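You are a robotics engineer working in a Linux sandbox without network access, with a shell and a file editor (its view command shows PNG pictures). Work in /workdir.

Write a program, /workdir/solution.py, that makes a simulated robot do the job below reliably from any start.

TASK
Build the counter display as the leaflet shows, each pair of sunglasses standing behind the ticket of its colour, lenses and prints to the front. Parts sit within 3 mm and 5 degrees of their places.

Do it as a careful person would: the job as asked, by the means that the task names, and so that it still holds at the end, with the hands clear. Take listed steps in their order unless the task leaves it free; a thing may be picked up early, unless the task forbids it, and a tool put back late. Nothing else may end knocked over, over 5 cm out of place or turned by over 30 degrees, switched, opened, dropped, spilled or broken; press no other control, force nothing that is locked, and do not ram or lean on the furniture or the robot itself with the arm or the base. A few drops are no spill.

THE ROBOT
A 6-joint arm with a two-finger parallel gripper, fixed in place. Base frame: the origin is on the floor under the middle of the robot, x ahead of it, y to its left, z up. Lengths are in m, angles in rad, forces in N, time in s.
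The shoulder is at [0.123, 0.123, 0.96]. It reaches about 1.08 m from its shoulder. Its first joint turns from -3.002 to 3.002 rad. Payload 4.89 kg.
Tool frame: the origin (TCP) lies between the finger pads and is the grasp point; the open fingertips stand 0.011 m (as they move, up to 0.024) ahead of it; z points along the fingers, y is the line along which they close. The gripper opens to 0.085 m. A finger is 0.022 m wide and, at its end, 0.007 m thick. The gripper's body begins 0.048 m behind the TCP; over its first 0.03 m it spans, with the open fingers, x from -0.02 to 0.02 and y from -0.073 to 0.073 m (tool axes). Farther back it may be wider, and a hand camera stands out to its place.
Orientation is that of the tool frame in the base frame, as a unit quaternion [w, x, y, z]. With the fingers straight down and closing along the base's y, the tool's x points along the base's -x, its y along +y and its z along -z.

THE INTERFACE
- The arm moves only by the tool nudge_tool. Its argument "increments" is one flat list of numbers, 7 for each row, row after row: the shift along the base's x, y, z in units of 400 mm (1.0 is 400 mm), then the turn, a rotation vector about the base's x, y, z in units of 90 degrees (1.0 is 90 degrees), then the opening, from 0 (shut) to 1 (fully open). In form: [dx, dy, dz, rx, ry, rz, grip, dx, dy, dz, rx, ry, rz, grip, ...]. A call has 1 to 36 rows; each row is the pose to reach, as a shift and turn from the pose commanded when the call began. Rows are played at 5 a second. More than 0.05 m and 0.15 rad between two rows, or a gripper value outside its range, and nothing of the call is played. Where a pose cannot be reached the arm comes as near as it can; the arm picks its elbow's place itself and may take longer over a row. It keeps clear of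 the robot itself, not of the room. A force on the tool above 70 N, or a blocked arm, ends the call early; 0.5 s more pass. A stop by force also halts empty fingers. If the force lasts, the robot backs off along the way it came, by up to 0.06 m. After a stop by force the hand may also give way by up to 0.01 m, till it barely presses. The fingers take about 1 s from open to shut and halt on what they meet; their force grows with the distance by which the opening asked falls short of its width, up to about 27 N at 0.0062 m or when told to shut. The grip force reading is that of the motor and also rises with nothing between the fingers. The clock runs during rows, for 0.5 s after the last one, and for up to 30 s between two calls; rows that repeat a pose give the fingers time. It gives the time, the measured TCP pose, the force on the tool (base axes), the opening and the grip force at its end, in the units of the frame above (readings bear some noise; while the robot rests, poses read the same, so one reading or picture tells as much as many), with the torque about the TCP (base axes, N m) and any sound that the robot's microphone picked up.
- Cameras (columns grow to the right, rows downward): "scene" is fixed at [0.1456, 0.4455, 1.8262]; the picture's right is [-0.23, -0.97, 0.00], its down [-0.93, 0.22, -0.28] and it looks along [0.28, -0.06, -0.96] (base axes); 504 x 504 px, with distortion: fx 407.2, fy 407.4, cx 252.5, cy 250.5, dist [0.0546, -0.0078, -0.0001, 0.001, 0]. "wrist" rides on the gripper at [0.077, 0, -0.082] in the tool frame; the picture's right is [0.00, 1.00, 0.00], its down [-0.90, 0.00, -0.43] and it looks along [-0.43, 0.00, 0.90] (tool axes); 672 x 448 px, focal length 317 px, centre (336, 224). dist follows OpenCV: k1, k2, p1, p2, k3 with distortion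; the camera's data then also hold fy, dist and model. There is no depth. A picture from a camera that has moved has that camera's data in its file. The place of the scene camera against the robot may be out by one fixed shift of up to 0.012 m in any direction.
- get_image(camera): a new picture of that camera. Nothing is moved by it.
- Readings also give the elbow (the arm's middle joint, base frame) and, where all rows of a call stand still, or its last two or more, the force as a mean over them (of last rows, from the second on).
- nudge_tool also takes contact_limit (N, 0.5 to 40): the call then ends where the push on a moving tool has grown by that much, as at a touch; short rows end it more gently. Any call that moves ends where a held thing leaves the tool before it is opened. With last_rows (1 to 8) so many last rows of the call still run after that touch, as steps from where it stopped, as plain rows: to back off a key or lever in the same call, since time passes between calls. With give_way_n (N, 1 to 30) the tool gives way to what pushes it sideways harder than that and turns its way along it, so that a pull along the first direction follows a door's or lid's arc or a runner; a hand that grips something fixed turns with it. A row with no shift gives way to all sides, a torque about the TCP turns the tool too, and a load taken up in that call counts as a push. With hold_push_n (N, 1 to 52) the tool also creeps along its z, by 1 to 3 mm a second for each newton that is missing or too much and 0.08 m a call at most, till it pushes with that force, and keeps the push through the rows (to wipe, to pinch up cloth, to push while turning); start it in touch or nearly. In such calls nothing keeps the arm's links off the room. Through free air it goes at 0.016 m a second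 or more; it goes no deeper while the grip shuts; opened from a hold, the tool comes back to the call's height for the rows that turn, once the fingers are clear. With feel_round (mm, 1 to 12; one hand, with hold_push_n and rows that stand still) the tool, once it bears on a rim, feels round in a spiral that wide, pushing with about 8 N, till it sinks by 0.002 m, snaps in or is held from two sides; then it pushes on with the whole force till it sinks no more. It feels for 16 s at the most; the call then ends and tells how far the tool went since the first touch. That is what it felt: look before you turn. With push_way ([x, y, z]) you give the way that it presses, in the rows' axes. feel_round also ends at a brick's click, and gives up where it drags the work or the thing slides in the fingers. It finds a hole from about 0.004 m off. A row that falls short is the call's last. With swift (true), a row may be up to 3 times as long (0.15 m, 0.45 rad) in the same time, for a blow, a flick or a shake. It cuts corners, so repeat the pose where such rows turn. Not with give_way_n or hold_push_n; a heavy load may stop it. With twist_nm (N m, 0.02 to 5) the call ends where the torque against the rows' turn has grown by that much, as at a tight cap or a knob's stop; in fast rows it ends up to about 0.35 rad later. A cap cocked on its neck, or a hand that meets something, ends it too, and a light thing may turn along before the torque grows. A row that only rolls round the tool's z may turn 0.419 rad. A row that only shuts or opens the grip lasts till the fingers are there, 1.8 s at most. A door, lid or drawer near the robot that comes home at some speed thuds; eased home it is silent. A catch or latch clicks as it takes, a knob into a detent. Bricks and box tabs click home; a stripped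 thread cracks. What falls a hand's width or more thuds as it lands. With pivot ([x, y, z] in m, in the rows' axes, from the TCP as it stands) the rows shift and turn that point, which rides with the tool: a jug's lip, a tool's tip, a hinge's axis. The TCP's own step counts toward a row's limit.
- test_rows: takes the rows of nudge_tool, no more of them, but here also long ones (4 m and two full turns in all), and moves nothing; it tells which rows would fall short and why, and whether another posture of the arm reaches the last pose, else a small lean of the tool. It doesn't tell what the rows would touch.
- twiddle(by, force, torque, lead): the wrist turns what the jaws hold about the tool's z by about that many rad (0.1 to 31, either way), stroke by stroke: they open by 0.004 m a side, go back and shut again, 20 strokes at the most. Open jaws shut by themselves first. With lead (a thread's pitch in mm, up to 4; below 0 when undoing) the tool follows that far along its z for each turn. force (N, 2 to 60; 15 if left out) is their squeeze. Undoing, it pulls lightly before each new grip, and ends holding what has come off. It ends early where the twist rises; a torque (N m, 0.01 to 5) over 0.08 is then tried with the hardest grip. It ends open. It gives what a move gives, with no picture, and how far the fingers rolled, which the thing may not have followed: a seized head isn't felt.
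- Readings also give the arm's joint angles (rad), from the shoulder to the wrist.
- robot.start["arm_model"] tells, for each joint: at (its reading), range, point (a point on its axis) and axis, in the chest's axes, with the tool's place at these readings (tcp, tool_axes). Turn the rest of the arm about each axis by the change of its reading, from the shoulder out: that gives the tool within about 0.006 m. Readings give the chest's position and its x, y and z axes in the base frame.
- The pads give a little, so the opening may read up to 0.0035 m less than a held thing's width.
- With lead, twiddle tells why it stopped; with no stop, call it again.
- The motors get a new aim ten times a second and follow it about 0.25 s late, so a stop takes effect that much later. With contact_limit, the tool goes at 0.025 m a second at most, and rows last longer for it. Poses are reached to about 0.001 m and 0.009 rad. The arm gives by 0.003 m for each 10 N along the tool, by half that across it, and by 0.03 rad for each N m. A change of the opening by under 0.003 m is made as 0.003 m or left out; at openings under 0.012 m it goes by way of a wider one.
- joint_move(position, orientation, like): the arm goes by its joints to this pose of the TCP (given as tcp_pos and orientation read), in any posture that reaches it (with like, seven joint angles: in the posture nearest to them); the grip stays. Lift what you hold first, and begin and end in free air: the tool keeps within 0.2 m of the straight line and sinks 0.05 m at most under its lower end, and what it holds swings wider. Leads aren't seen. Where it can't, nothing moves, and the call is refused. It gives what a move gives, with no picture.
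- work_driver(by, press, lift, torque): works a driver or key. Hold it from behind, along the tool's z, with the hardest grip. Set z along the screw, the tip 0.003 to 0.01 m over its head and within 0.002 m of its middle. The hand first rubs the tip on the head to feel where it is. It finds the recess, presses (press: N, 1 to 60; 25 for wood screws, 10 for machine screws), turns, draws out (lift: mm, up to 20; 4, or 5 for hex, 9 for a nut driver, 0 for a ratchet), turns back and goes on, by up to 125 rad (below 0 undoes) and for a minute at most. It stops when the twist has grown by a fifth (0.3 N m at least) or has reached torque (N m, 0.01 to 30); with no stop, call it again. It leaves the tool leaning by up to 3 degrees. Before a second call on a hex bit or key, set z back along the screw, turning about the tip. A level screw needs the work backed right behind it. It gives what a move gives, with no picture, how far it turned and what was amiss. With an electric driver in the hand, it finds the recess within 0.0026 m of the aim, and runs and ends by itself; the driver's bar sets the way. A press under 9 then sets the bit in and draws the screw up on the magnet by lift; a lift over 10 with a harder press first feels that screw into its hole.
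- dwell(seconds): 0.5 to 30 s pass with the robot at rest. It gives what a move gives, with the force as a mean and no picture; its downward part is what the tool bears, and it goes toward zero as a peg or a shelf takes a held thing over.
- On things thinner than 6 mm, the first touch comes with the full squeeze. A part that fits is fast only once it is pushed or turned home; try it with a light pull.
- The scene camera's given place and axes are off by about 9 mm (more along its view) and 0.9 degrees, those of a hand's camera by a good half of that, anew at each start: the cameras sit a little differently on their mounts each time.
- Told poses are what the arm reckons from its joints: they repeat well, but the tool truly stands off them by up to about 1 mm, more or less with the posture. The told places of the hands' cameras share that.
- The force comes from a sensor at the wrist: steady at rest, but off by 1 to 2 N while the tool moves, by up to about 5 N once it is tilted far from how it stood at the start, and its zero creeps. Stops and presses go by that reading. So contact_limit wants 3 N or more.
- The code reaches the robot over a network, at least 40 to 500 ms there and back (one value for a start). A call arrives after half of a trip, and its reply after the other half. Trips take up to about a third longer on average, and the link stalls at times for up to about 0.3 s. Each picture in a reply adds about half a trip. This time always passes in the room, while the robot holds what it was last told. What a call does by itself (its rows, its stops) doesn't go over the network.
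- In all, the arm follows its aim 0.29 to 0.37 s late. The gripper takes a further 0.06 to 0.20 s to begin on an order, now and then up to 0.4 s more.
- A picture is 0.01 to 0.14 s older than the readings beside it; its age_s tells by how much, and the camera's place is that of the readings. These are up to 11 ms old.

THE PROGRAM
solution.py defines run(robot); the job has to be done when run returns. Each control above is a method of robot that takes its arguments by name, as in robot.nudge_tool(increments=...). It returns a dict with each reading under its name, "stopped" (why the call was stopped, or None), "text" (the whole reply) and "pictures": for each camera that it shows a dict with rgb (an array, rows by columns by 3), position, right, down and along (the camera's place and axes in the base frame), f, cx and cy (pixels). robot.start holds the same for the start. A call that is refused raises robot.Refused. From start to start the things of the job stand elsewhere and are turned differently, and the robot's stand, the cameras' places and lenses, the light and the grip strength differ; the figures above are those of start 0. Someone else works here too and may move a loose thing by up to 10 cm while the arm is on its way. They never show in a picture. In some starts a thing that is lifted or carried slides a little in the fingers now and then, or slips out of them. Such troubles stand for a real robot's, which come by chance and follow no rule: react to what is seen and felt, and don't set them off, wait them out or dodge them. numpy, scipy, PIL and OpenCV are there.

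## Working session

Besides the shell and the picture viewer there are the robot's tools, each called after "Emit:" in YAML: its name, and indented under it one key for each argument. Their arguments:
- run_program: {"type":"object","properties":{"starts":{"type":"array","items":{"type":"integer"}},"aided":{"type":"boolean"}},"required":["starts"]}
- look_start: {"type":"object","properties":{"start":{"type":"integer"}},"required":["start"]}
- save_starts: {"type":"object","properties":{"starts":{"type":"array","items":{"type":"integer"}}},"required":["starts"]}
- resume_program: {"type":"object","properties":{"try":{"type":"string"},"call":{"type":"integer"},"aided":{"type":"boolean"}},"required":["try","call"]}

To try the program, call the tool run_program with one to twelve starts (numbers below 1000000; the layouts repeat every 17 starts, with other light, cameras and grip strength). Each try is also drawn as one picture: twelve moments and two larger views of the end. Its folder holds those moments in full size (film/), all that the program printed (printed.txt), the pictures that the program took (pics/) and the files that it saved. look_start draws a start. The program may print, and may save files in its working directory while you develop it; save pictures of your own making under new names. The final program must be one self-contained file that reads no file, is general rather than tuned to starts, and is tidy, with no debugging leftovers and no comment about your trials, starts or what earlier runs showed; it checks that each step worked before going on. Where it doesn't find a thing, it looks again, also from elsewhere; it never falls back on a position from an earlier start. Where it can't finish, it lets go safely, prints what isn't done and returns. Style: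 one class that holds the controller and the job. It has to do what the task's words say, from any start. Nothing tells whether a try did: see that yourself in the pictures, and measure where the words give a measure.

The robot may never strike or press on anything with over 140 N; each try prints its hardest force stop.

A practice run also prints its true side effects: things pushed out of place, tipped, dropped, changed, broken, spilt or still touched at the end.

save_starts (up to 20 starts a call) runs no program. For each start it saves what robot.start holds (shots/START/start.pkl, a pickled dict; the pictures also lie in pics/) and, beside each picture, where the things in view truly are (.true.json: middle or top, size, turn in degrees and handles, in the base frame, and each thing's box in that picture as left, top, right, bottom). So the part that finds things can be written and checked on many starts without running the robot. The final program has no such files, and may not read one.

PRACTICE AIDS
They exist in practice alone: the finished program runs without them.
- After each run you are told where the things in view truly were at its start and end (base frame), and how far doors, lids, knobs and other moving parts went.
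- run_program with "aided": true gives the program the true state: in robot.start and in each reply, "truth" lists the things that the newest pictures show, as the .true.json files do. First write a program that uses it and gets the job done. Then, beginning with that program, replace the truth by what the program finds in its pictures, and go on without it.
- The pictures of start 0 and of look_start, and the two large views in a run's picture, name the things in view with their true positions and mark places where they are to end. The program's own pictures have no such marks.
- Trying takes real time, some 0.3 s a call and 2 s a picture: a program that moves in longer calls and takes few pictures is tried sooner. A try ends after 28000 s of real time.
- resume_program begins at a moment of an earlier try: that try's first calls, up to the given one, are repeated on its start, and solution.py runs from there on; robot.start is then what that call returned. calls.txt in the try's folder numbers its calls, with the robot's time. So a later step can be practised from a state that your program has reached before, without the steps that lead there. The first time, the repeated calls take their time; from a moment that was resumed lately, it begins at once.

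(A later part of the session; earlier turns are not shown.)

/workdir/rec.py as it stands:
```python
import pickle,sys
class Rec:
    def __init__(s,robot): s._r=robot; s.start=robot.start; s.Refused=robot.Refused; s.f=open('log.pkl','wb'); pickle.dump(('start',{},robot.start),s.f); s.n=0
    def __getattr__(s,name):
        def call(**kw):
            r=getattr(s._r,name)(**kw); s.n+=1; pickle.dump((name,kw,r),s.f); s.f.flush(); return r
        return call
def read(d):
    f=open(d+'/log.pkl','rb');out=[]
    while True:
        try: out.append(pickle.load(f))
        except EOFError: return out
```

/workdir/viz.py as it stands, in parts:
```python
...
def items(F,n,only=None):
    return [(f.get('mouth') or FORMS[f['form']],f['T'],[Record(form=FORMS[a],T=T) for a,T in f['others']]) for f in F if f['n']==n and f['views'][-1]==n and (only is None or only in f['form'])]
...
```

```bash
cd /workdir && cat sm.sh s2.sh lg.sh; for r in 066 067 068; do sh s2.sh $r | head -40; done
```

```text
# sm.sh run_start : compact summary
grep -E "=====|insert|SLID|SETBACK|placed|moved\?|draw|grasp |rested|NOTE" runs/$1/dbg.txt | sed -e 's/ None//' | awk '/=====/{printf "\n%s %s %s:",$1,$3,($4~/^\[/?"":$4);next} /insert/{printf " ins%s,%s=%s",$3,$4,$5;next} / grasp /{printf " g(x%s t%s)",$4,$7;next} /placed/{sub(/.*placed [a-z ]*/,"");printf " P %s",$0;next} {printf "\n    %s\n    ",$0}' | cut -c1-220; echo
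python3 sm.py "$@" | grep -v -E "mirror ins -?[0-5] \| #[0-9]+ NOTE square -?[012]... False$|^   ins  \| #[0-9]+ draw [^|]*$" | sed -E 's/NOTE recover \(([0-9.]+ [0-9.]+) [^|]*/rec \1 /g' | cut -c1-260
# lg.sh run_start [from]
grep -v -E "travel (None|0|30) |stock|rack |plan " runs/$1/dbg.txt | sed -e 's/stopped in row \([0-9]*\): the force on the tool changed by as much[ a]*/touch@\1 /' | awk -v a=${2:-0} -v b=${3:-9999} '{n=substr($1,2)+0; if(n>=a&&n<=b) print}' | cut -c1-170
== 066_start155 
  #1 ticket blue ins  | #16 NOTE staged travel | #16 SETBACK the ticket left the fingers
  #44 ticket blue ins  | #51 rec 0.92 0.52 | #57 rec 0.91 0.54 | #59 NOTE stand up 24.5 [-1.00 0.00 0.00] [-230.1 -230.9] [[0.56 0.00 0
  #97 ticket blue ins 7 | #104 rec 0.90 0.53 
  #129 ticket yellow ins  | #144 NOTE staged travel | #144 SETBACK the ticket left the fingers
  #144 ticket yellow ins 6 | #151 rec 0.85 0.48 | #157 rec 0.93 0.52 | #182 placed ticket 300 (0.00 0.00 [0.04 -0.59 3.24] [-8.11 -0.10 0.01]) (0
  #182 ticket yellow ins 7 | #203 placed ticket 288 (0.00 0.00 [-0.52 1.41 0.59] [-9.50 -0.04 0.35]) (0.82 0.47 [-0.56 -2.13 0.01] [1.55 4.41 2.36]) | #203 SETBACK the ticket does not sit right
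  #203 ticket yellow ins 7 6 | 
  #230 ticket pink ins  | #245 NOTE staged travel | #245 SETBACK the ticket left the fingers
  #245 ticket pink ins  | #252 rec 0.83 0.61 | #256 NOTE stand up 17.0 [0.00 0.00 1.00] [-230.1 -218.9] [[-0.00 -0.74
  #272 ticket pink ins 6 6 | #279 rec 0.83 0.58 
  #307 ticket green ins  | #319 NOTE staged lift | #319 SETBACK the ticket left the fingers
  #319 ticket green ins 6 | #326 rec 0.89 0.47 | #354 placed ticket 292 (0.67 0.48 [1.03 -0.00 0.47] [-0.17 -0.01 -0.99]) (0.81 0.60 [-0.51 -0.01 2.67] [-0.33 10.6 -1.04]) | #354 SETBACK the ticket does not sit right
  truth n=15 bad=3 blue sunglasses [187.  31. -58.] yaw-8 tilt0; yellow sunglasses [ 199.   79. -108.] yaw-11 tilt0; pink sunglasses [ 159. -185.  -58.] yaw-35 tilt0
== 067_start159 
  #1 ticket blue ins  | #16 NOTE staged travel | #16 SETBACK the ticket left the fingers
  #16 ticket blue ins 6 | #23 rec 0.84 0.46 | #29 rec 0.79 0.49 | #53 placed ticket 293 (0.42 0.25 [0.42 -0.61 1.87] [-6.57 0.13 -0.23]) (0.
  #53 ticket blue ins 6 6 | 
  #79 ticket yellow ins  | #94 NOTE staged travel | #94 SETBACK the ticket left the fingers
  #94 ticket yellow ins  | #101 rec 0.87 0.52 | #107 rec 0.93 0.50 | #109 NOTE stand up 8.64 [0.00 0.00 1.00] [51.8 -142.5] [[0.00 0.00 -1.
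  #123 ticket yellow ins 7 | #130 rec 0.82 0.51 
  #155 ticket pink ins  | #170 NOTE staged travel | #170 SETBACK the ticket left the fingers
  #170 ticket pink ins 6 | #177 rec 0.88 0.54 | #183 rec 0.84 0.56 
  #207 ticket green ins  | #219 NOTE staged lift | #219 SETBACK the ticket left the fingers
  #219 ticket green ins 7 | #226 rec 0.86 0.57 
  truth n=16 bad=7 blue ticket [ 1. -4. -2.] yaw0 tilt7; blue sunglasses [243.  36. -58.] yaw-8 tilt0; short post [ 1. -1.  0.] yaw0 tilt3
== 068_start161 
  #1 ticket blue ins  | #16 NOTE staged travel | #16 SETBACK the ticket left the fingers
  #16 ticket blue ins 6 | #23 rec 0.87 0.47 | #29 rec 0.82 0.51 
  #53 ticket yellow ins  | #68 NOTE staged travel | #68 SETBACK the ticket left the fingers
  #68 ticket yellow ins  | #75 rec 0.91 0.60 | #81 rec 0.90 0.57 | #85 NOTE stand up 47.7 [-0.00 1.00 -0.00] [43.9 -166.1] [[0.00 -1.00 0
  #128 ticket yellow ins 7 | #136 rec 0.83 0.52 
  #165 ticket pink ins  | #177 NOTE staged lift | #177 SETBACK the ticket left the fingers
  #177 ticket pink ins 6 | #184 rec 0.86 0.64 
  #210 ticket green ins  | #222 NOTE staged lift | #222 SETBACK the ticket left the fingers
  #222 ticket green ins 7 | #229 rec 0.83 0.56 
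  truth n=15 bad=3 blue sunglasses [222.   1. -58.] yaw-9 tilt0; yellow sunglasses [ 262.   63. -108.] yaw-1 tilt0; pink sunglasses [ 174. -175.  -58.] yaw-161 tilt0
```

View /workdir/runs/067_start159/film.png

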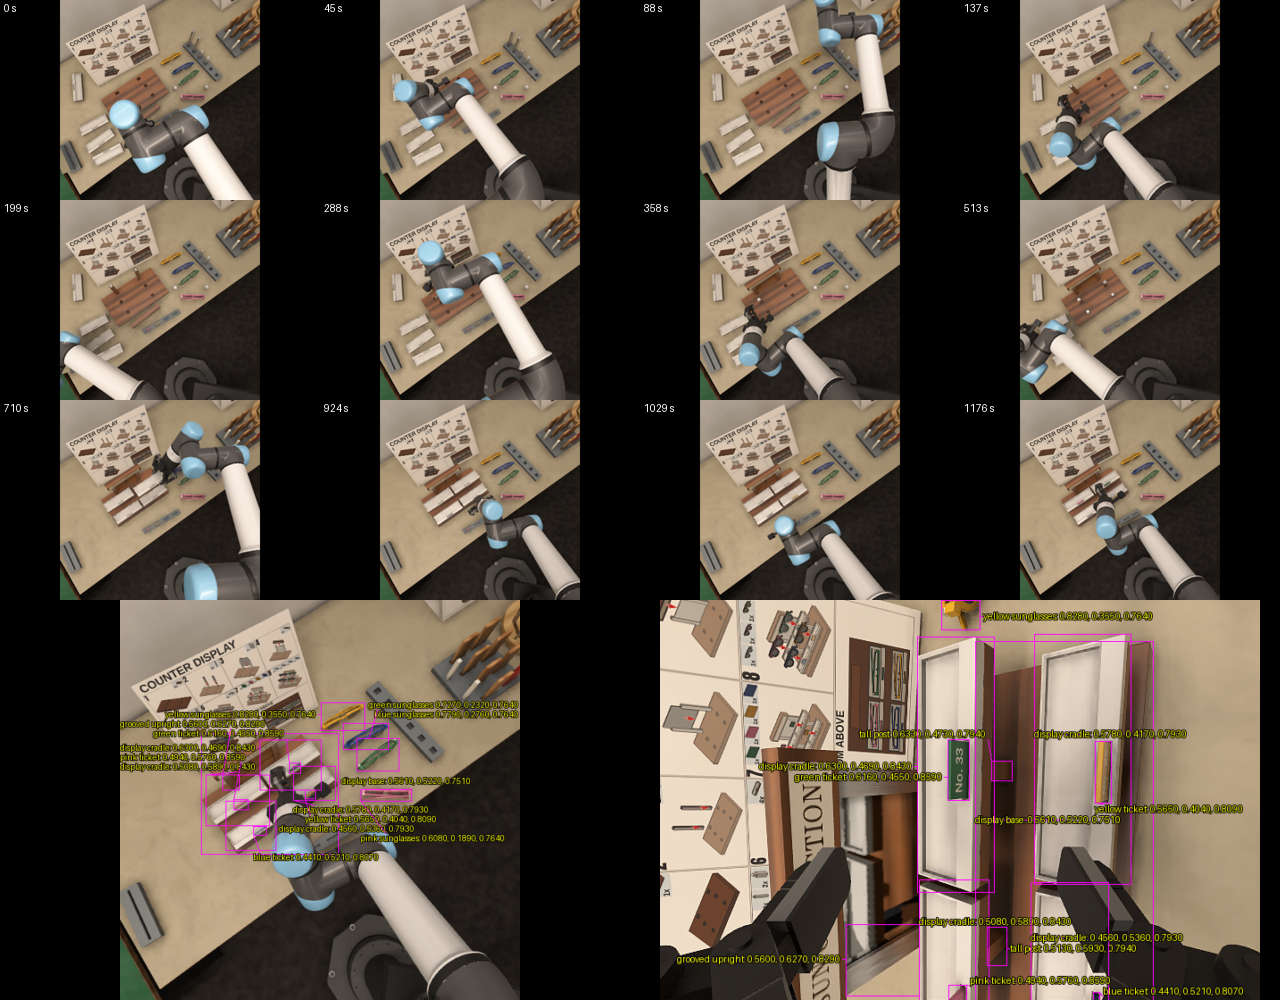

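```bash
cd /workdir && sh lg.sh 067_start159 29 80; ls runs/067_start159/*.pkl; tail -3 runs/067_start159/calls.txt
```

```text
#29 base 0.80 432 [0.48 -0.78 0.59] -0.11
#29 NOTE recover (0.79 0.49 540 None [-0.26 -0.28 0.05] [0.00 0.00 1.00]) (0.79 0.49 540 None [-0.18 -0.54 0.42] [-0.00 0.00 1.00]) (0.71 0.41 637 None [1.99 1.60 0.42] [
#31 lettering ticket blue 84.8 15.5 True
#31 grasp 48.9 [0.00 0.00 39.4] 0.00 17.0
#33 pregrasp 0.93 215 [0.77 0.96 -0.11] [0.00 0.00 0.25]
#36 gripped 2.90 3.00 [-0.10 -0.40 0.10] [0.05 -0.18 -0.50]
#37 anchor 0.94 96 [0.16 0.39 -0.00] -0.02
#39 held ticket  (0.28 1.00 [-0.09 -0.12 0.07] -0.05) 
#41 held ticket  (0.30 1.00 [-0.08 -0.08 0.05] -0.05) 
#43 held ticket  (0.30 0.98 [-0.08 -0.08 0.08] -0.06) 
#43 base 0.94 108 [-0.13 0.34 0.12] 0.02
#43 carrier cradle 0.88 516 [-0.08 -1.29 1.13] [3.38 -0.14 0.37]
#45 align [-0.67 -0.30 0.44]
#46 align [0.23 -0.10 0.64]
#47 insert (0 0) 6.24 [-0.40 0.00 0.50] [0.12 0.03 0.06]
#53 base 0.95 303 [-0.17 0.23 -0.83] 0.02
#53 placed cradle 1262 (0.84 0.71 [-0.05 -1.52 0.48] [6.66 -0.10 0.34]) (0.84 0.71 [-0.05 -1.52 0.48] [6.66 -0.10 0.34])
#53 placed ticket 293 (0.42 0.25 [0.42 -0.61 1.87] [-6.57 0.13 -0.23]) (0.93 0.56 [0.42 -0.79 -0.92] [7.44 -0.61 -0.58])
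#53 NOTE askew
#53 SETBACK the ticket does not sit right
#53 ===== ticket blue [-85.0 -81.5 57.0]
#53 grasp 8.88 [0.00 0.00 39.4] 0.00 25.0
#55 pregrasp 0.90 149 [-0.40 -0.46 0.21] [-0.03 -0.07 -0.53]
#58 gripped 2.90 3.00 [0.60 0.20 1.20] [0.34 -0.16 0.49]
#59 anchor 0.80 56 [-0.42 -0.09 0.00] 0.01
#61 held ticket  (0.32 0.88 [-0.15 0.05 -0.18] -0.03) 
#63 held ticket  (0.29 0.98 [-0.13 0.06 -0.06] -0.04) 
#65 held ticket  (0.28 0.98 [-0.13 0.07 -0.04] -0.05) 
#65 base 0.95 76 [0.95 -0.45 1.13] 0.04
#65 carrier cradle 0.84 489 [-0.17 -0.39 0.52] [6.71 -0.04 -0.58]
#67 align [-0.25 0.07 0.21]
#68 insert (0 0) 6.31 [0.00 0.00 0.40] [0.70 0.76 -0.01]
#69 align [0.65 0.37 -0.39]
#70 align [-0.55 0.37 0.91]
#71 align [0.55 -0.43 -0.19]
#72 align [-0.85 0.17 -0.09]
#73 insert (0 0) 5.61 [0.10 -0.30 -0.10] [-0.16 -0.37 0.69]
#79 base 0.99 205 [0.82 -0.49 0.74] -0.04
#79 placed cradle 1210 (0.85 0.68 [-0.82 -1.73 0.20] [6.23 -0.16 -0.21]) (0.85 0.68 [-0.82 -1.73 0.20] [6.23 -0.16 -0.21])
#79 placed ticket 283 (0.58 0.38 [0.32 1.42 -0.46] [-5.87 0.14 -0.28]) (0.95 0.58 [0.02 -0.25 -0.44] [0.87 1.07 0.47])
#79 ===== ticket yellow [85.0 -81.5 57.0]
runs/067_start159/fits.pkl
runs/067_start159/log.pkl
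runs/067_start159/state.pkl
runs/067_start159/state1.pkl
runs/067_start159/state123.pkl
runs/067_start159/state155.pkl
runs/067_start159/state16.pkl
runs/067_start159/state170.pkl
runs/067_start159/state207.pkl
runs/067_start159/state219.pkl
runs/067_start159/state252.pkl
runs/067_start159/state53.pkl
runs/067_start159/state79.pkl
runs/067_start159/state94.pkl
596 1173.8 s nudge_tool
597 1176.0 s nudge_tool
598 1176.1 s get_image
```

```bash
cd /workdir && cp resume.txt resume_staged2.txt && echo "dict(state='067_start159/state252')" > resume.txt
```

```text
(no output)
```

Emit:
resume_program:
  try: "067_start159"
  call: 598
  aided: true

```text
start 159: the program ran to its end; ended at 2912 s after 567 calls; force stops 0; side effects: none; picture: runs/069_start159/film.png
truly, at the start (base frame, m): display base middle [0.561, 0.522, 0.751], turned -45.0 degrees; short post middle [0.647, 0.299, 0.763], turned -81.0 degrees; display cradle middle [0.217, 0.601, 0.751], turned 127.0 degrees; blue ticket middle [0.462, 0.322, 0.757], turned -50.0 degrees; blue sunglasses middle [0.779, 0.276, 0.764], turned -53.0 degrees; short post middle [0.683, 0.12, 0.763], turned -121.0 degrees; display cradle middle [0.282, 0.663, 0.751], turned -44.0 degrees; yellow ticket middle [0.424, 0.368, 0.757], turned -50.0 degrees; yellow sunglasses middle [0.828, 0.355, 0.764], turned -51.0 degrees; tall post middle [0.835, 0.144, 0.794], turned -40.0 degrees; display cradle middle [0.36, 0.717, 0.751], turned -51.0 degrees; pink ticket middle [0.386, 0.414, 0.757], turned -50.0 degrees; pink sunglasses middle [0.608, 0.189, 0.764], turned 98.0 degrees; tall post middle [0.867, 0.182, 0.794], turned -40.0 degrees; display cradle middle [0.556, 0.862, 0.751],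 turned -162.0 degrees; green ticket middle [0.501, 0.276, 0.757], turned -50.0 degrees
truly, at the end (base frame, m): display base middle [0.561, 0.522, 0.751], turned -45.0 degrees; display cradle middle [0.508, 0.589, 0.843], turned -45.0 degrees; blue ticket middle [0.436, 0.503, 0.783], turned -25.0 degrees; blue sunglasses middle [0.779, 0.276, 0.764], turned -53.0 degrees; short post middle [0.462, 0.542, 0.769], turned -45.0 degrees; display cradle middle [0.578, 0.417, 0.793], turned -45.0 degrees; yellow ticket middle [0.565, 0.404, 0.809], turned -45.0 degrees; yellow sunglasses middle [0.582, 0.422, 0.822], turned -46.0 degrees; tall post middle [0.512, 0.593, 0.794], turned -45.0 degrees; display cradle middle [0.412, 0.543, 0.773], turned -71.0 degrees; pink ticket middle [0.494, 0.575, 0.859], turned -45.0 degrees; pink sunglasses middle [0.512, 0.591, 0.872], turned -46.0 degrees; tall post middle [0.633, 0.473, 0.794], turned 45.0 degrees; display cradle middle [0.63, 0.469, 0.843], turned -45.0 degrees; green ticket middle [0.616, 0.455, 0.859], turned -45.0 degrees; green sunglasses middle [0.632, 0.474, 0.872], turned -45.0 degrees
Not done: step 5, cradle: the cradle lies where it cannot be grasped.
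Not done: step 7, blue ticket: the ticket was not found again.
Not done: step 8, blue sunglasses: not reached.
```

```bash
cd /workdir && sh lg.sh 069_start159 0 75; ls runs/069_start159/pics | head -40
```

```text
#7 base 0.76 600 [0.35 0.31 -0.30] -0.01
#7 placed upright 270 (0.91 0.62 [0.32 0.19 0.10] [0.33 0.27 0.35]) (0.91 0.62 [0.32 0.19 0.10] [0.33 0.27 0.35])
#7 placed upright 294 (0.79 0.64 [0.44 0.08 0.27] [0.17 -0.04 0.31]) (0.79 0.64 [0.44 0.08 0.27] [0.17 -0.04 0.31])
#7 placed header 888 (0.92 0.72 [-0.19 1.03 -0.08] [0.25 0.12 0.03]) (0.92 0.72 [-0.19 1.03 -0.08] [0.25 0.12 0.03])
#7 placed tall post 157 (0.87 0.62 [0.33 -0.16 -0.26] [-0.09 0.12 0.23]) (0.87 0.62 [0.33 -0.16 -0.26] [-0.09 0.12 0.23])
#7 placed tall post 159 (0.94 0.67 [0.40 -0.17 -0.18] [-0.03 0.30 -0.17]) (0.94 0.67 [0.40 -0.17 -0.18] [-0.03 0.30 -0.17])
#7 placed cradle 2178 (0.86 0.71 [0.38 -1.99 0.50] [6.42 -0.05 -0.00]) (0.86 0.71 [0.38 -1.99 0.50] [6.42 -0.05 -0.00])
#7 NOTE final cradle None [-85.0 -62.0]
#7 placed cradle 2240 (0.92 0.71 [0.68 0.21 0.20] [0.08 0.10 0.39]) (0.92 0.71 [0.68 0.21 0.20] [0.08 0.10 0.39])
#7 placed cradle 2371 (0.87 0.66 [0.12 0.39 0.24] [-0.00 0.04 -0.01]) (0.87 0.66 [0.12 0.39 0.24] [-0.00 0.04 -0.01])
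#7 placed cradle 2063 (0.89 0.70 [0.68 0.92 0.07] [-0.18 0.02 -0.02]) (0.89 0.70 [0.68 0.92 0.07] [-0.18 0.02 -0.02])
#7 placed ticket 432 (0.79 0.52 [-0.47 -0.41 -0.58] [0.66 0.75 0.14]) (0.78 0.52 [-0.16 -0.40 -0.62] [0.22 -0.98 -0.34])
#7 placed ticket 435 (0.81 0.50 [0.32 0.06 -0.81] [-0.55 0.05 0.18]) (0.83 0.50 [0.16 -0.03 -0.61] [-0.67 1.01 0.62])
#7 placed ticket 432 (0.89 0.53 [-0.52 0.10 -0.48] [0.12 -0.27 -0.56]) (0.88 0.54 [-0.42 0.01 -0.54] [-0.72 -0.87 -0.74])
#7 placed ticket 432 (0.79 0.59 [0.50 -0.08 -0.47] [0.21 0.38 0.96]) (0.80 0.59 [0.41 -0.05 -0.25] [0.99 0.95 0.93])
#7 draw [2.47 2.48 0.00] 10.00
#11   move touch@9 [-1.39 -0.62 0.17] gap 60.5 F [-0.50 -1.20 0.20] ()
#11 drawn [-0.50 -1.20 0.20] [1.43 0.54 0.07]
#19 base 0.86 538 [0.22 -0.04 -0.20] -0.05
#19 placed upright 278 (0.93 0.62 [0.09 0.23 0.10] [0.64 0.30 0.54]) (0.93 0.62 [0.09 0.23 0.10] [0.64 0.30 0.54])
#19 placed upright 298 (0.79 0.63 [0.26 0.30 0.27] [0.31 -0.15 0.25]) (0.79 0.63 [0.26 0.30 0.27] [0.31 -0.15 0.25])
#19 placed header 887 (0.98 0.74 [-0.12 1.64 -0.31] [0.22 0.12 0.14]) (0.98 0.74 [-0.12 1.64 -0.31] [0.22 0.12 0.14])
#19 placed tall post 157 (0.91 0.59 [0.25 -0.34 -0.26] [-0.13 0.25 0.05]) (0.91 0.59 [0.25 -0.34 -0.26] [-0.13 0.25 0.05])
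#19 placed tall post 159 (0.92 0.68 [0.17 -0.05 -0.17] [-0.03 0.20 -0.00]) (0.92 0.68 [0.17 -0.05 -0.17] [-0.03 0.20 -0.00])
#19 placed cradle 1988 (0.64 0.69 [0.47 -1.14 -1.11] [0.08 -0.05 0.14]) (0.64 0.69 [0.47 -1.14 -1.11] [0.08 -0.05 0.14])
#19 placed cradle 2182 (0.92 0.71 [0.73 0.32 0.27] [0.19 0.08 0.44]) (0.92 0.71 [0.73 0.32 0.27] [0.19 0.08 0.44])
#19 placed cradle 2391 (0.87 0.66 [-0.01 0.63 0.15] [-0.03 0.12 0.07]) (0.87 0.66 [-0.01 0.63 0.15] [-0.03 0.12 0.07])
#19 placed cradle 2044 (0.87 0.69 [0.63 1.21 0.02] [-0.06 -0.01 0.09]) (0.87 0.69 [0.63 1.21 0.02] [-0.06 -0.01 0.09])
#19 placed ticket 453 (0.43 0.37 [0.41 -0.27 1.26] [-0.24 0.08 0.11]) (0.64 0.48 [0.22 1.78 0.14] [20.2 -3.22 -1.34])
#19 NOTE final ticket blue [-85.0 -81.5]
#19 placed ticket 435 (0.85 0.48 [0.23 -0.12 -0.62] [-0.66 0.26 0.43]) (0.88 0.48 [0.10 -0.24 -0.63] [-1.29 0.89 0.69])
#19 placed ticket 432 (0.90 0.56 [-0.52 -0.03 -0.40] [-0.01 -0.50 -0.78]) (0.90 0.56 [-0.41 -0.29 -0.44] [-1.64 -1.07 -1.14])
#19 placed ticket 432 (0.78 0.59 [0.37 -0.14 -0.51] [0.17 0.50 0.72]) (0.77 0.60 [0.34 0.09 -0.41] [1.85 0.86 0.74])
#19 ===== ticket blue [-85.0 -81.5 57.0]
#19 grasp 11.9 [0.00 0.00 39.4] 0.00 25.0
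#21 pregrasp 0.86 154 [-0.21 -0.08 0.13] [0.17 0.40 0.95]
#24 gripped 3.20 3.00 [-0.50 -2.30 1.30] [0.15 1.03 -0.95]
#25 anchor 0.74 68 [0.04 -0.38 -0.00] -0.00
#27 held ticket  (0.14 0.75 [-0.00 0.22 0.06] -0.01) 
#29 held ticket  (0.11 0.88 [-0.01 0.14 0.08] -0.01) 
#31 held ticket  (0.11 0.89 [-0.03 0.08 0.10] -0.01) 
#31 base 0.74 62 [1.24 0.21 0.51] 0.01
#31 carrier cradle 0.33 599 [6.66 3.32 -1.09] [0.05 -0.04 -1.62]
#33 align [0.05 0.28 -0.15]
#34 insert (0 0) 6.75 [0.30 -0.60 0.20] [0.61 0.40 -0.45]
#35 align [-0.45 0.38 -0.25]
#36 align [0.05 -0.52 -0.05]
#37 align [-0.35 0.58 -0.05]
#38 align [-0.05 -0.42 0.05]
#39 insert (0 0) 5.85 [0.30 -0.70 0.20] [-0.66 -0.31 0.44]
#45 base 0.60 195 [0.75 0.14 0.11] -0.00
#45 placed cradle 1240 (0.24 0.25 [6.98 -4.52 -0.97] [0.01 -0.11 -1.07]) (0.26 0.29 [8.73 2.67 -2.21] [-10.7 0.51 -1.60])
#45 placed ticket 277 (0.00 0.00 [-1.21 0.99 -0.10] [0.11 0.05 0.03]) (0.41 0.20 [-6.65 -1.13 -2.47] [4.07 -20.7 1.04])
#45 NOTE askew
#45 SETBACK the ticket does not sit right
#45 ===== ticket blue [-85.0 -81.5 57.0]
#52 base 0.61 475 [-0.40 -0.58 0.20] 0.06
#52 NOTE recover (0.85 0.63 460 None [-36.8 12.2 -23.0] [0.20 1.00 0.00]) (0.84 0.63 450 None [-36.7 12.2 -22.7] [-0.20 1.00 -0.00])
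#54 lettering ticket blue 5.11 19.0 False
#56 lettering ticket blue 4.43 7.00 False
#56 NOTE stand up 11.6 [1.00 0.00 0.00] [-146.2 -172.5] [[-0.83 -0.56 -0.00] [29.0 21.2 12.0]]
#56 grasp 7.69 [29.0 21.2 12.0] 90.0 42.0
#58 pregrasp 0.72 130 [0.79 -0.68 0.42] [0.04 0.18 0.01]
#61 gripped 23.9 24.0 [2.00 0.10 2.60] [0.08 -0.35 -0.51]
#62 anchor 0.67 48 [-2.41 0.49 0.00] -0.00
#64 held ticket  (0.53 0.76 [-0.01 -0.00 -0.07] 0.11) 
#66 held ticket  (0.36 0.92 [-0.12 -0.00 0.02] 0.01) (0.41 0.94 [-0.14 -0.00 5.99] 0.28) 
#67   move touch@19 [-0.35 0.23 5.79] gap 23.9 F [0.50 0.00 -1.50] ()
#67 rested [0.50 0.00 -1.50] [-0.21 -0.08 0.41]
#70 ===== ticket blue [-85.0 -81.5 57.0]
1000_wrist.json
1000_wrist.png
1008_wrist.json
1008_wrist.png
1010_wrist.json
1010_wrist.png
1012_wrist.json
1012_wrist.png
1014_wrist.json
1014_wrist.png
1016_wrist.json
1016_wrist.png
1018_wrist.json
1018_wrist.png
1021_wrist.json
1021_wrist.png
1030_wrist.json
1030_wrist.png
1032_wrist.json
1032_wrist.png
1034_wrist.json
1034_wrist.png
1036_wrist.json
1036_wrist.png
1038_wrist.json
1038_wrist.png
1040_wrist.json
1040_wrist.png
1043_wrist.json
1043_wrist.png
1052_wrist.json
1052_wrist.png
1054_wrist.json
1054_wrist.png
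1056_wrist.json
1056_wrist.png
1058_wrist.json
1058_wrist.png
1060_wrist.json
1060_wrist.png
```

```bash
cd /workdir && cat dbg.py | head -120; cat viz.py
```

```text
import numpy as np,pickle,time,io
def forms():
    import main
    return {f.name:f for f in vars(main).values() if isinstance(f,main.Record) and hasattr(f,'P')}
def dump(obj,path):
    F={id(f):n for n,f in forms().items()}
    p=pickle.Pickler(open(path,'wb'));p.persistent_id=lambda o:F.get(id(o));p.dump(obj)
def load(path):
    F=forms();u=pickle.Unpickler(open(path,'rb'));u.persistent_load=lambda n:F[n];return u.load()
class D:
    f=None;robot=None;fits=None;echo=False
    def start(s,robot): s.f=open('dbg.txt','w');s.robot=robot;s.fits=open('fits.pkl','wb');s.t=time.time()
    def fmt(s,x):
        if isinstance(x,np.ndarray): return '['+' '.join(s.fmt(v) for v in x)+']'
        if isinstance(x,(list,tuple)): return '('+' '.join(s.fmt(v) for v in x)+')'
        if isinstance(x,(float,np.floating)): return ('%.2f'%x if abs(x)<10 else '%.1f'%x)
        return str(x)
    def __call__(s,*a):
        t='#%d '%(s.robot.n if s.robot else 0)+' '.join(s.fmt(x) for x in a)
        if s.f: s.f.write(t+'\n');s.f.flush()
        if s.echo: print(t)
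    def move(s,c,goal,options):
        r=c.reading
        snd=[l[:90] for l in r['text'].split('\n') if 'reach' in l or 'sound' in l or 'heard' in l]
        if r['stopped'] or snd: s('  move',str(r['stopped'])[:60],c.tool[:3,3]-goal[:3,3],'gap',c.gap,'F',c.force,snd)
    def view(s,c,v): v.n=s.robot.n if s.robot else 0
    def state(s,c):
        if s.f:
            dump({k:v for k,v in vars(c).items() if k not in('robot','reading')},'state%d.pkl'%s.robot.n);pickle.dump(dict(cast=c.cast),open('state.pkl','wb'))
    def fit(s,c,form,res,views,others):
        if s.fits: pickle.dump(dict(n=s.robot.n,form=form.name,T=res.T,good=res.good,count=res.count,eye=c.eye,views=[v.n for v in views],others=[(o.form.name,o.T) for o in others]),s.fits);s.fits.flush()
DBG=D()
import sys,pickle,glob,numpy as np,cv2
import main,rec
from main import *
from dev import stack
np.set_printoptions(suppress=True,precision=2,linewidth=200)
FORMS={f.name:f for f in vars(main).values() if isinstance(f,Record) and hasattr(f,'P')}
class R: pass
def rundir(s): return s if '/' in str(s) else sorted(glob.glob('runs/*_start%s'%s))[-1]
def load(s,want=None):
    d=rundir(s);L=rec.read(d);r=R();r.start=L[0][2];c=DisplayBuilder(r);V={}
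    for n,(name,kw,res) in enumerate(L[1:],1):
        if name=='get_image':
            if want is None or n in want:
                cam=kw['camera'];V[n]=c.make_view(res['pictures'][cam],cam=='wrist');V[n].n=n
        elif 'tcp_pos' in res: c.take_reading(res)
    F=[];f=open(d+'/fits.pkl','rb')
    try:
        while True: F.append(pickle.load(f))
    except EOFError: pass
    c.eye=F[-1]['eye'];c.table=740.
    try: c.cast=pickle.load(open(d+'/state.pkl','rb'))['cast']
    except Exception: pass
    return c,V,F,L
def overlay(c,v,items,s=2,crop=None):
    im=cv2.resize(np.clip(v.rgb[...,::-1]*min(2,215/np.percentile(v.rgb,97)),0,255).astype(np.uint8),None,fx=s,fy=s,interpolation=cv2.INTER_CUBIC);U=[np.zeros((0,2))]
    for k,(m,T,others) in enumerate(items):
        uv=c.visible(v,m,T,others).uv
        U.append(uv)
        for p in uv: cv2.circle(im,tuple(np.clip(np.round(((p+.5)*s-.5)*16),-99999,99999).astype(int)),12,[(0,0,255),(0,255,0),(255,0,255),(255,255,0)][k%4],-1,cv2.LINE_AA,4)
    U=np.vstack(U)
    if crop is not None and len(U):
        a=(np.maximum(U.min(0)-crop,0)*s).astype(int);b=((U.max(0)+crop)*s).astype(int);im=im[a[1]:b[1],a[0]:b[0]]
    im=np.ascontiguousarray(im[::-1,::-1]);cv2.putText(im,str(v.n),(3,14),0,.5,(0,255,255));return im
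def items(F,n,only=None):
    return [(f.get('mouth') or FORMS[f['form']],f['T'],[Record(form=FORMS[a],T=T) for a,T in f['others']]) for f in F if f['n']==n and f['views'][-1]==n and (only is None or only in f['form'])]
if __name__=='__main__':
    # viz.py start scale percol n n n ...   (n:form crops to that form; n: draws nothing)
    s,per=float(sys.argv[2]),int(sys.argv[3]);specs=[a.split(':') for a in sys.argv[4:]]
    c,V,F,L=load(sys.argv[1],{int(a[0]) for a in specs})
    ims=[overlay(c,V[int(a[0])],items(F,int(a[0]),(a[1] or '-') if len(a)>1 else None),s,25 if len(a)>1 else None) for a in specs]
    stack([ims[i:i+per] for i in range(0,len(ims),per)],'v/a.png')
```

```bash
cd /workdir && python3 viz.py runs/069_start159 1 2 3: 5: 9: 15: 17: 19: && cat truth.py | head -60
```

```text
import json,glob,numpy as np
from main import *
def truth(s):
    out=[]
    for f in sorted(glob.glob('shots/%d/pics/*.true.json'%(s%17))):
        for t in json.load(open(f))['things']:
            c=np.array(t['centre'])*1000
            if any(n==t['name'] and np.linalg.norm(T[:2,3]-c[:2])<3 for n,T in out): continue
            out.append((t['name'],pose(c[0],c[1],t['foot_top_z'][0]*1000,t['yaw']*DEG)))
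    return out
import rec
def truth_run(d):
    out=[]
    for name,kw,res in rec.read(d):
        tr=res.get('truth') or []
        if isinstance(tr,dict): tr=tr.get('things',[])
        for t in tr:
            c=np.array(t['centre'])*1000
            if any(n==t['name'] and np.linalg.norm(T[:2,3]-c[:2])<4 for n,T,_ in out): continue
            out.append((t['name'],pose(c[0],c[1],t['foot_top_z'][0]*1000,t['yaw']*DEG),t))
    return out
```

View /workdir/v/a.png

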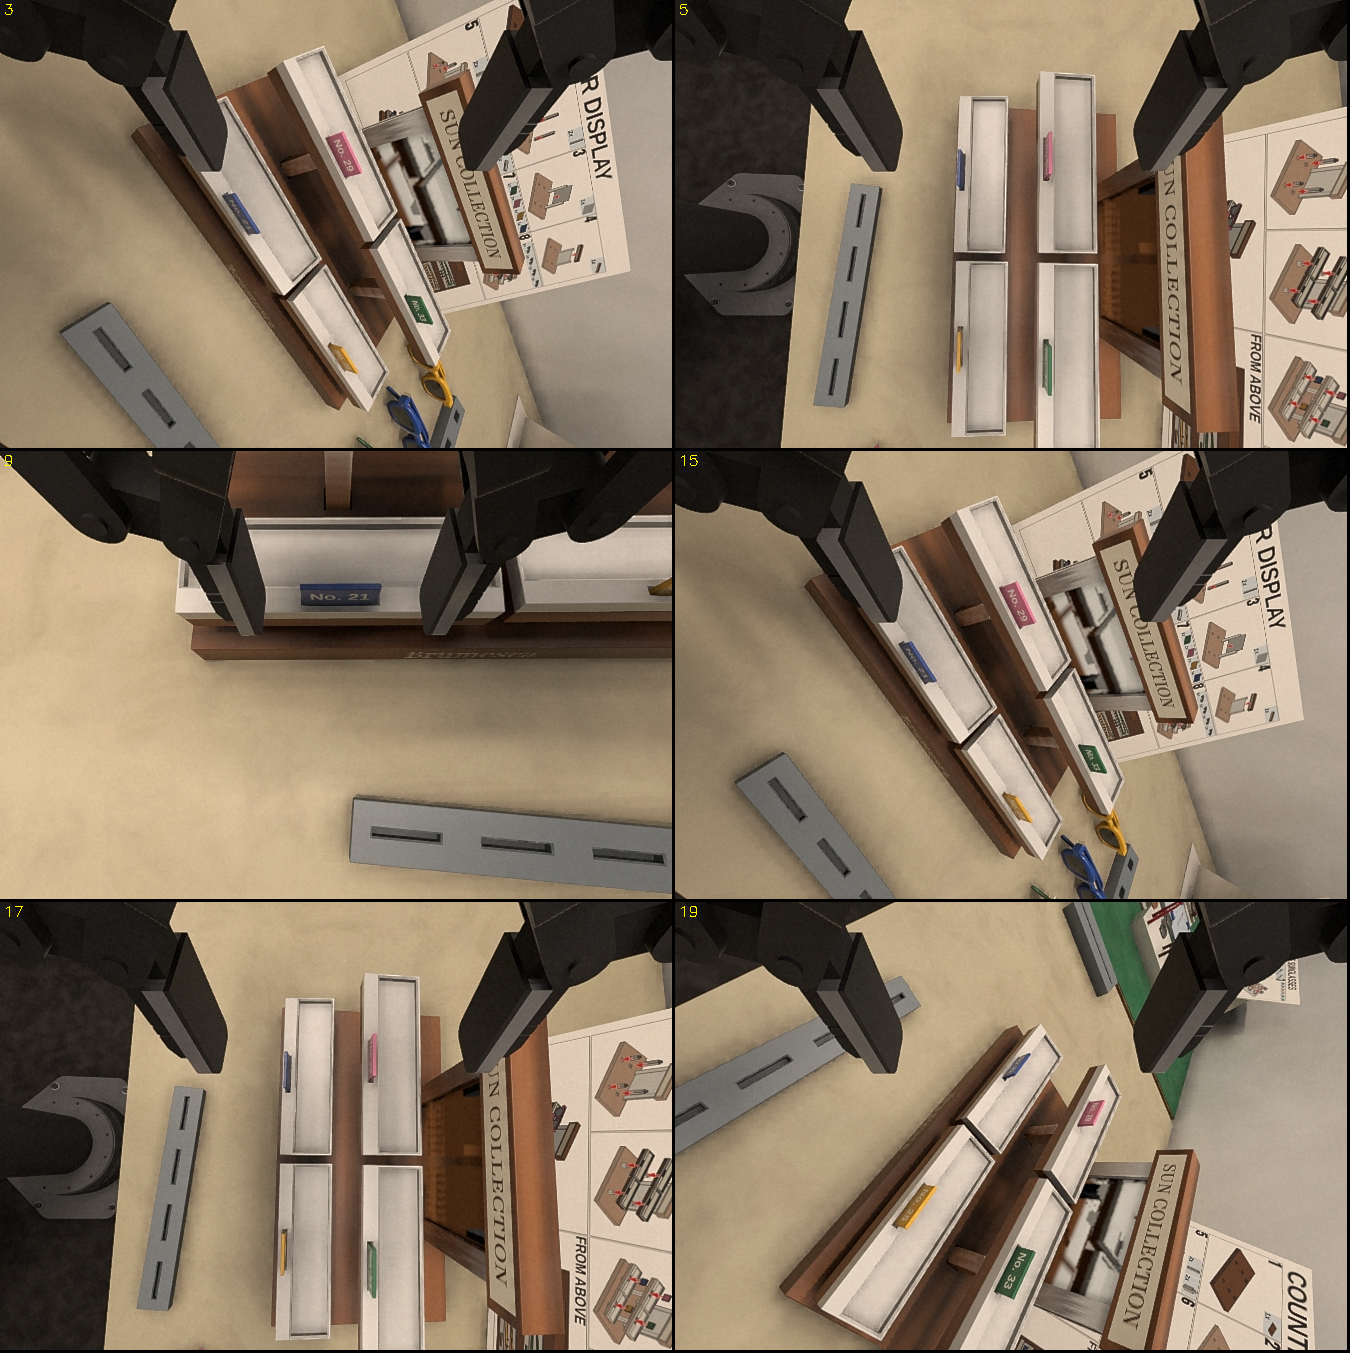

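```bash
cd /workdir && cat > c159.py <<'E'
import sys,rec,numpy as np
np.set_printoptions(suppress=True,precision=1,linewidth=200)
def show(d,lo,hi,at):
    last={}
    for n,(name,kw,res) in enumerate(rec.read(d)):
        if not lo<=n<=hi: continue
        tr=res.get('truth') or []
        if isinstance(tr,dict): tr=tr.get('things',[])
        for t in tr:
            c=np.array(t['centre'])*1000
            if np.linalg.norm(c[:2]-at)<45 and c[2]<830:
                s=str({k:v for k,v in t.items() if k not in('box','name','size','handles','box_px')})
                if last.get(t['name'])!=s: print(n,t['name'],s[:200])
                last[t['name']]=s
show('runs/067_start159',0,80,(456,536));print()
show('runs/069_start159',0,46,(456,536))
E
python3 c159.py; sh lg.sh 067_start159 0 29 | cut -c1-150
```

```text
0 short post {'centre': [0.462, 0.542, 0.769], 'yaw': -45.0, 'tilt': 0, 'foot_top_z': [0.746, 0.791]}
0 display cradle {'centre': [0.458, 0.537, 0.793], 'yaw': -45.0, 'tilt': 0, 'foot_top_z': [0.782, 0.804]}
35 short post {'centre': [0.462, 0.542, 0.769], 'yaw': -44.0, 'tilt': 0, 'foot_top_z': [0.746, 0.791]}
35 display cradle {'centre': [0.458, 0.537, 0.794], 'yaw': -43.0, 'tilt': 10, 'foot_top_z': [0.77, 0.818]}
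36 short post {'centre': [0.461, 0.541, 0.769], 'yaw': -44.0, 'tilt': 2, 'foot_top_z': [0.746, 0.792]}
36 display cradle {'centre': [0.456, 0.536, 0.793], 'yaw': -44.0, 'tilt': 9, 'foot_top_z': [0.777, 0.809]}
38 display cradle {'centre': [0.456, 0.536, 0.793], 'yaw': -44.0, 'tilt': 8, 'foot_top_z': [0.779, 0.808]}
42 blue ticket {'centre': [0.428, 0.508, 0.825], 'yaw': -45.0, 'tilt': 0, 'foot_top_z': [0.813, 0.837]}
44 blue ticket {'centre': [0.442, 0.522, 0.824], 'yaw': -45.0, 'tilt': 0, 'foot_top_z': [0.812, 0.836]}
45 blue ticket {'centre': [0.441, 0.522, 0.82], 'yaw': -45.0, 'tilt': 0, 'foot_top_z': [0.808, 0.832]}
46 blue ticket {'centre': [0.442, 0.522, 0.82], 'yaw': -45.0, 'tilt': 0, 'foot_top_z': [0.808, 0.832]}
47 blue ticket {'centre': [0.441, 0.522, 0.816], 'yaw': -45.0, 'tilt': 1, 'foot_top_z': [0.804, 0.828]}
48 blue ticket {'centre': [0.44, 0.52, 0.806], 'yaw': -44.0, 'tilt': 14, 'foot_top_z': [0.794, 0.818]}
58 blue ticket {'centre': [0.44, 0.52, 0.806], 'yaw': -46.0, 'tilt': 14, 'foot_top_z': [0.794, 0.818]}
58 short post {'centre': [0.461, 0.541, 0.769], 'yaw': -45.0, 'tilt': 2, 'foot_top_z': [0.746, 0.792]}
58 display cradle {'centre': [0.456, 0.536, 0.793], 'yaw': -46.0, 'tilt': 8, 'foot_top_z': [0.778, 0.808]}
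60 display cradle {'centre': [0.456, 0.536, 0.793], 'yaw': -45.0, 'tilt': 6, 'foot_top_z': [0.779, 0.807]}
64 blue ticket {'centre': [0.429, 0.507, 0.824], 'yaw': -45.0, 'tilt': 1, 'foot_top_z': [0.811, 0.836]}
65 blue ticket {'centre': [0.429, 0.507, 0.824], 'yaw': -45.0, 'tilt': 1, 'foot_top_z': [0.812, 0.836]}
66 blue ticket {'centre': [0.442, 0.522, 0.821], 'yaw': -45.0, 'tilt': 1, 'foot_top_z': [0.809, 0.834]}
67 blue ticket {'centre': [0.442, 0.522, 0.817], 'yaw': -45.0, 'tilt': 1, 'foot_top_z': [0.805, 0.829]}
68 blue ticket {'centre': [0.443, 0.521, 0.813], 'yaw': -45.0, 'tilt': 1, 'foot_top_z': [0.801, 0.825]}
68 display cradle {'centre': [0.456, 0.536, 0.793], 'yaw': -45.0, 'tilt': 7, 'foot_top_z': [0.779, 0.807]}
69 blue ticket {'centre': [0.443, 0.523, 0.817], 'yaw': -45.0, 'tilt': 1, 'foot_top_z': [0.804, 0.829]}
69 short post {'centre': [0.462, 0.542, 0.769], 'yaw': -45.0, 'tilt': 0, 'foot_top_z': [0.746, 0.791]}
69 display cradle {'centre': [0.458, 0.538, 0.793], 'yaw': -45.0, 'tilt': 0, 'foot_top_z': [0.782, 0.804]}
70 blue ticket {'centre': [0.442, 0.523, 0.818], 'yaw': -45.0, 'tilt': 1, 'foot_top_z': [0.806, 0.83]}
71 blue ticket {'centre': [0.443, 0.522, 0.817], 'yaw': -45.0, 'tilt': 1, 'foot_top_z': [0.804, 0.829]}
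72 blue ticket {'centre': [0.442, 0.523, 0.817], 'yaw': -45.0, 'tilt': 1, 'foot_top_z': [0.804, 0.829]}
73 blue ticket {'centre': [0.443, 0.523, 0.812], 'yaw': -45.0, 'tilt': 1, 'foot_top_z': [0.8, 0.825]}
73 short post {'centre': [0.461, 0.541, 0.769], 'yaw': -45.0, 'tilt': 2, 'foot_top_z': [0.746, 0.792]}
73 display cradle {'centre': [0.457, 0.537, 0.793], 'yaw': -45.0, 'tilt': 2, 'foot_top_z': [0.781, 0.805]}
74 blue ticket {'centre': [0.442, 0.522, 0.807], 'yaw': -45.0, 'tilt': 1, 'foot_top_z': [0.795, 0.819]}
74 display cradle {'centre': [0.456, 0.536, 0.793], 'yaw': -45.0, 'tilt': 7, 'foot_top_z': [0.779, 0.807]}
75 blue ticket {'centre': [0.441, 0.521, 0.807], 'yaw': -45.0, 'tilt': 7, 'foot_top_z': [0.795, 0.819]}

0 blue ticket {'centre': [0.441, 0.521, 0.807], 'yaw': -45.0, 'tilt': 7, 'foot_top_z': [0.794, 0.819]}
0 display cradle {'centre': [0.456, 0.536, 0.793], 'yaw': -45.0, 'tilt': 7, 'foot_top_z': [0.779, 0.807]}
11 blue ticket {'centre': [0.443, 0.523, 0.807], 'yaw': -45.0, 'tilt': 5, 'foot_top_z': [0.795, 0.819]}
11 display cradle {'centre': [0.458, 0.538, 0.793], 'yaw': -45.0, 'tilt': 5, 'foot_top_z': [0.78, 0.807]}
12 blue ticket {'centre': [0.442, 0.522, 0.807], 'yaw': -45.0, 'tilt': 6, 'foot_top_z': [0.795, 0.819]}
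12 display cradle {'centre': [0.457, 0.537, 0.793], 'yaw': -45.0, 'tilt': 6, 'foot_top_z': [0.779, 0.807]}
24 blue ticket {'centre': [0.443, 0.523, 0.808], 'yaw': -45.0, 'tilt': 16, 'foot_top_z': [0.796, 0.82]}
24 display cradle {'centre': [0.459, 0.539, 0.794], 'yaw': -45.0, 'tilt': 7, 'foot_top_z': [0.78, 0.808]}
25 blue ticket {'centre': [0.443, 0.523, 0.808], 'yaw': -45.0, 'tilt': 16, 'foot_top_z': [0.795, 0.82]}
26 display cradle {'centre': [0.444, 0.54, 0.818], 'yaw': -38.0, 'tilt': 34, 'foot_top_z': [0.762, 0.875]}
28 display cradle {'centre': [0.412, 0.544, 0.773], 'yaw': -69.0, 'tilt': 0, 'foot_top_z': [0.762, 0.784]}
29 short post {'centre': [0.462, 0.542, 0.769], 'yaw': -45.0, 'tilt': 0, 'foot_top_z': [0.746, 0.791]}
30 blue ticket {'centre': [0.427, 0.509, 0.824], 'yaw': -45.0, 'tilt': 3, 'foot_top_z': [0.811, 0.836]}
32 blue ticket {'centre': [0.443, 0.523, 0.823], 'yaw': -45.0, 'tilt': 3, 'foot_top_z': [0.81, 0.836]}
33 blue ticket {'centre': [0.443, 0.523, 0.818], 'yaw': -45.0, 'tilt': 3, 'foot_top_z': [0.805, 0.831]}
34 blue ticket {'centre': [0.443, 0.522, 0.815], 'yaw': -45.0, 'tilt': 3, 'foot_top_z': [0.802, 0.828]}
35 blue ticket {'centre': [0.442, 0.524, 0.818], 'yaw': -45.0, 'tilt': 3, 'foot_top_z': [0.805, 0.831]}
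36 blue ticket {'centre': [0.443, 0.523, 0.818], 'yaw': -45.0, 'tilt': 3, 'foot_top_z': [0.805, 0.831]}
37 blue ticket {'centre': [0.443, 0.524, 0.818], 'yaw': -45.0, 'tilt': 3, 'foot_top_z': [0.805, 0.831]}
38 blue ticket {'centre': [0.443, 0.523, 0.818], 'yaw': -45.0, 'tilt': 3, 'foot_top_z': [0.805, 0.831]}
39 blue ticket {'centre': [0.443, 0.524, 0.814], 'yaw': -45.0, 'tilt': 3, 'foot_top_z': [0.801, 0.826]}
#1 ===== ticket blue [-85.0 -81.5 57.0]
#5 lettering ticket blue 113.7 16.0 False
#5 grasp 6.99 [0.00 0.00 39.4] 0.00 25.0
#7 pregrasp 0.96 123 [0.00 0.00 -0.00] [-0.00 -0.00 -0.00]
#10 gripped 2.90 3.00 [-0.10 0.20 0.10] [-0.76 0.59 0.87]
#11 anchor 1.00 62 [-0.32 0.46 0.00] 0.01
#13 held ticket  (0.35 0.95 [-0.07 0.02 -0.04] -0.05) 
#13 NOTE inward 60.0 [0.00 65.0 0.00]
#16 NOTE staged travel
#16   move stopped in row 3: the held thing left the tool (staged) [-0.60 0.56 0.26] gap 0.00 F [0.20 -0.40 -0.50] ()
#16 SETBACK the ticket left the fingers
#16 ===== ticket blue [-85.0 -81.5 57.0]
#23 base 0.95 439 [0.37 0.71 -0.53] 0.10
#23 NOTE recover (0.84 0.46 549 None [10.2 20.3 -57.1] [0.00 0.00 1.00]) (0.59 0.40 544 None [11.2 19.2 -47.0] [-0.90 -0.30 0.30]) (0.60 0.39 606 None
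#29 base 0.80 432 [0.48 -0.78 0.59] -0.11
#29 NOTE recover (0.79 0.49 540 None [-0.26 -0.28 0.05] [0.00 0.00 1.00]) (0.79 0.49 540 None [-0.18 -0.54 0.42] [-0.00 0.00 1.00]) (0.71 0.41 637 Non
```

```bash
cd /workdir && for d in runs/0[456]*_start*; do [ -f $d/dbg.txt ] && awk -v d=$d '/placed cradle|carrier cradle/{ if (match($0,/\] \[[-0-9.]+ /)) { s=substr($0,RSTART+3,RLENGTH-4)+0; if (s>1.8||s<-1.8) {n++; if(!f) f=$1" "s} } } / draw \[[-0-9.]+ [-0-9.]+ /{ split($3,a,"["); if (a[2]+0<4 && a[2]+0>-4 && $4+0<4 && $4+0>-4) k++} END{ if(n||k) print d,n,f,"draws",k}' $d/dbg.txt; done; ls -d runs/0[456]*_start* | wc -l
```

```text
runs/040_start85 2 #7 3.32 draws 2
runs/044_start91 1 #601 1.97 draws 1
runs/044_start97 1 #271 2.23 draws 
runs/056_start122 2 #536 2.26 draws 1
runs/060_start135 2 #551 2.77 draws 1
runs/060_start141 1 #576 1.82 draws 1
runs/060_start142 2 #510 2.07 draws 1
runs/061_start152 4 #494 2.29 draws 2
runs/061_start153 2 #487 2.01 draws 1
runs/061_start154 1 #463 1.88 draws 1
runs/062_start161 1 #594 1.84 draws 1
runs/066_start155 4 #194 8.95 draws 
runs/067_start159 4 #43 3.38 draws 
runs/069_start159 1 #7 6.42 draws 1
109
```

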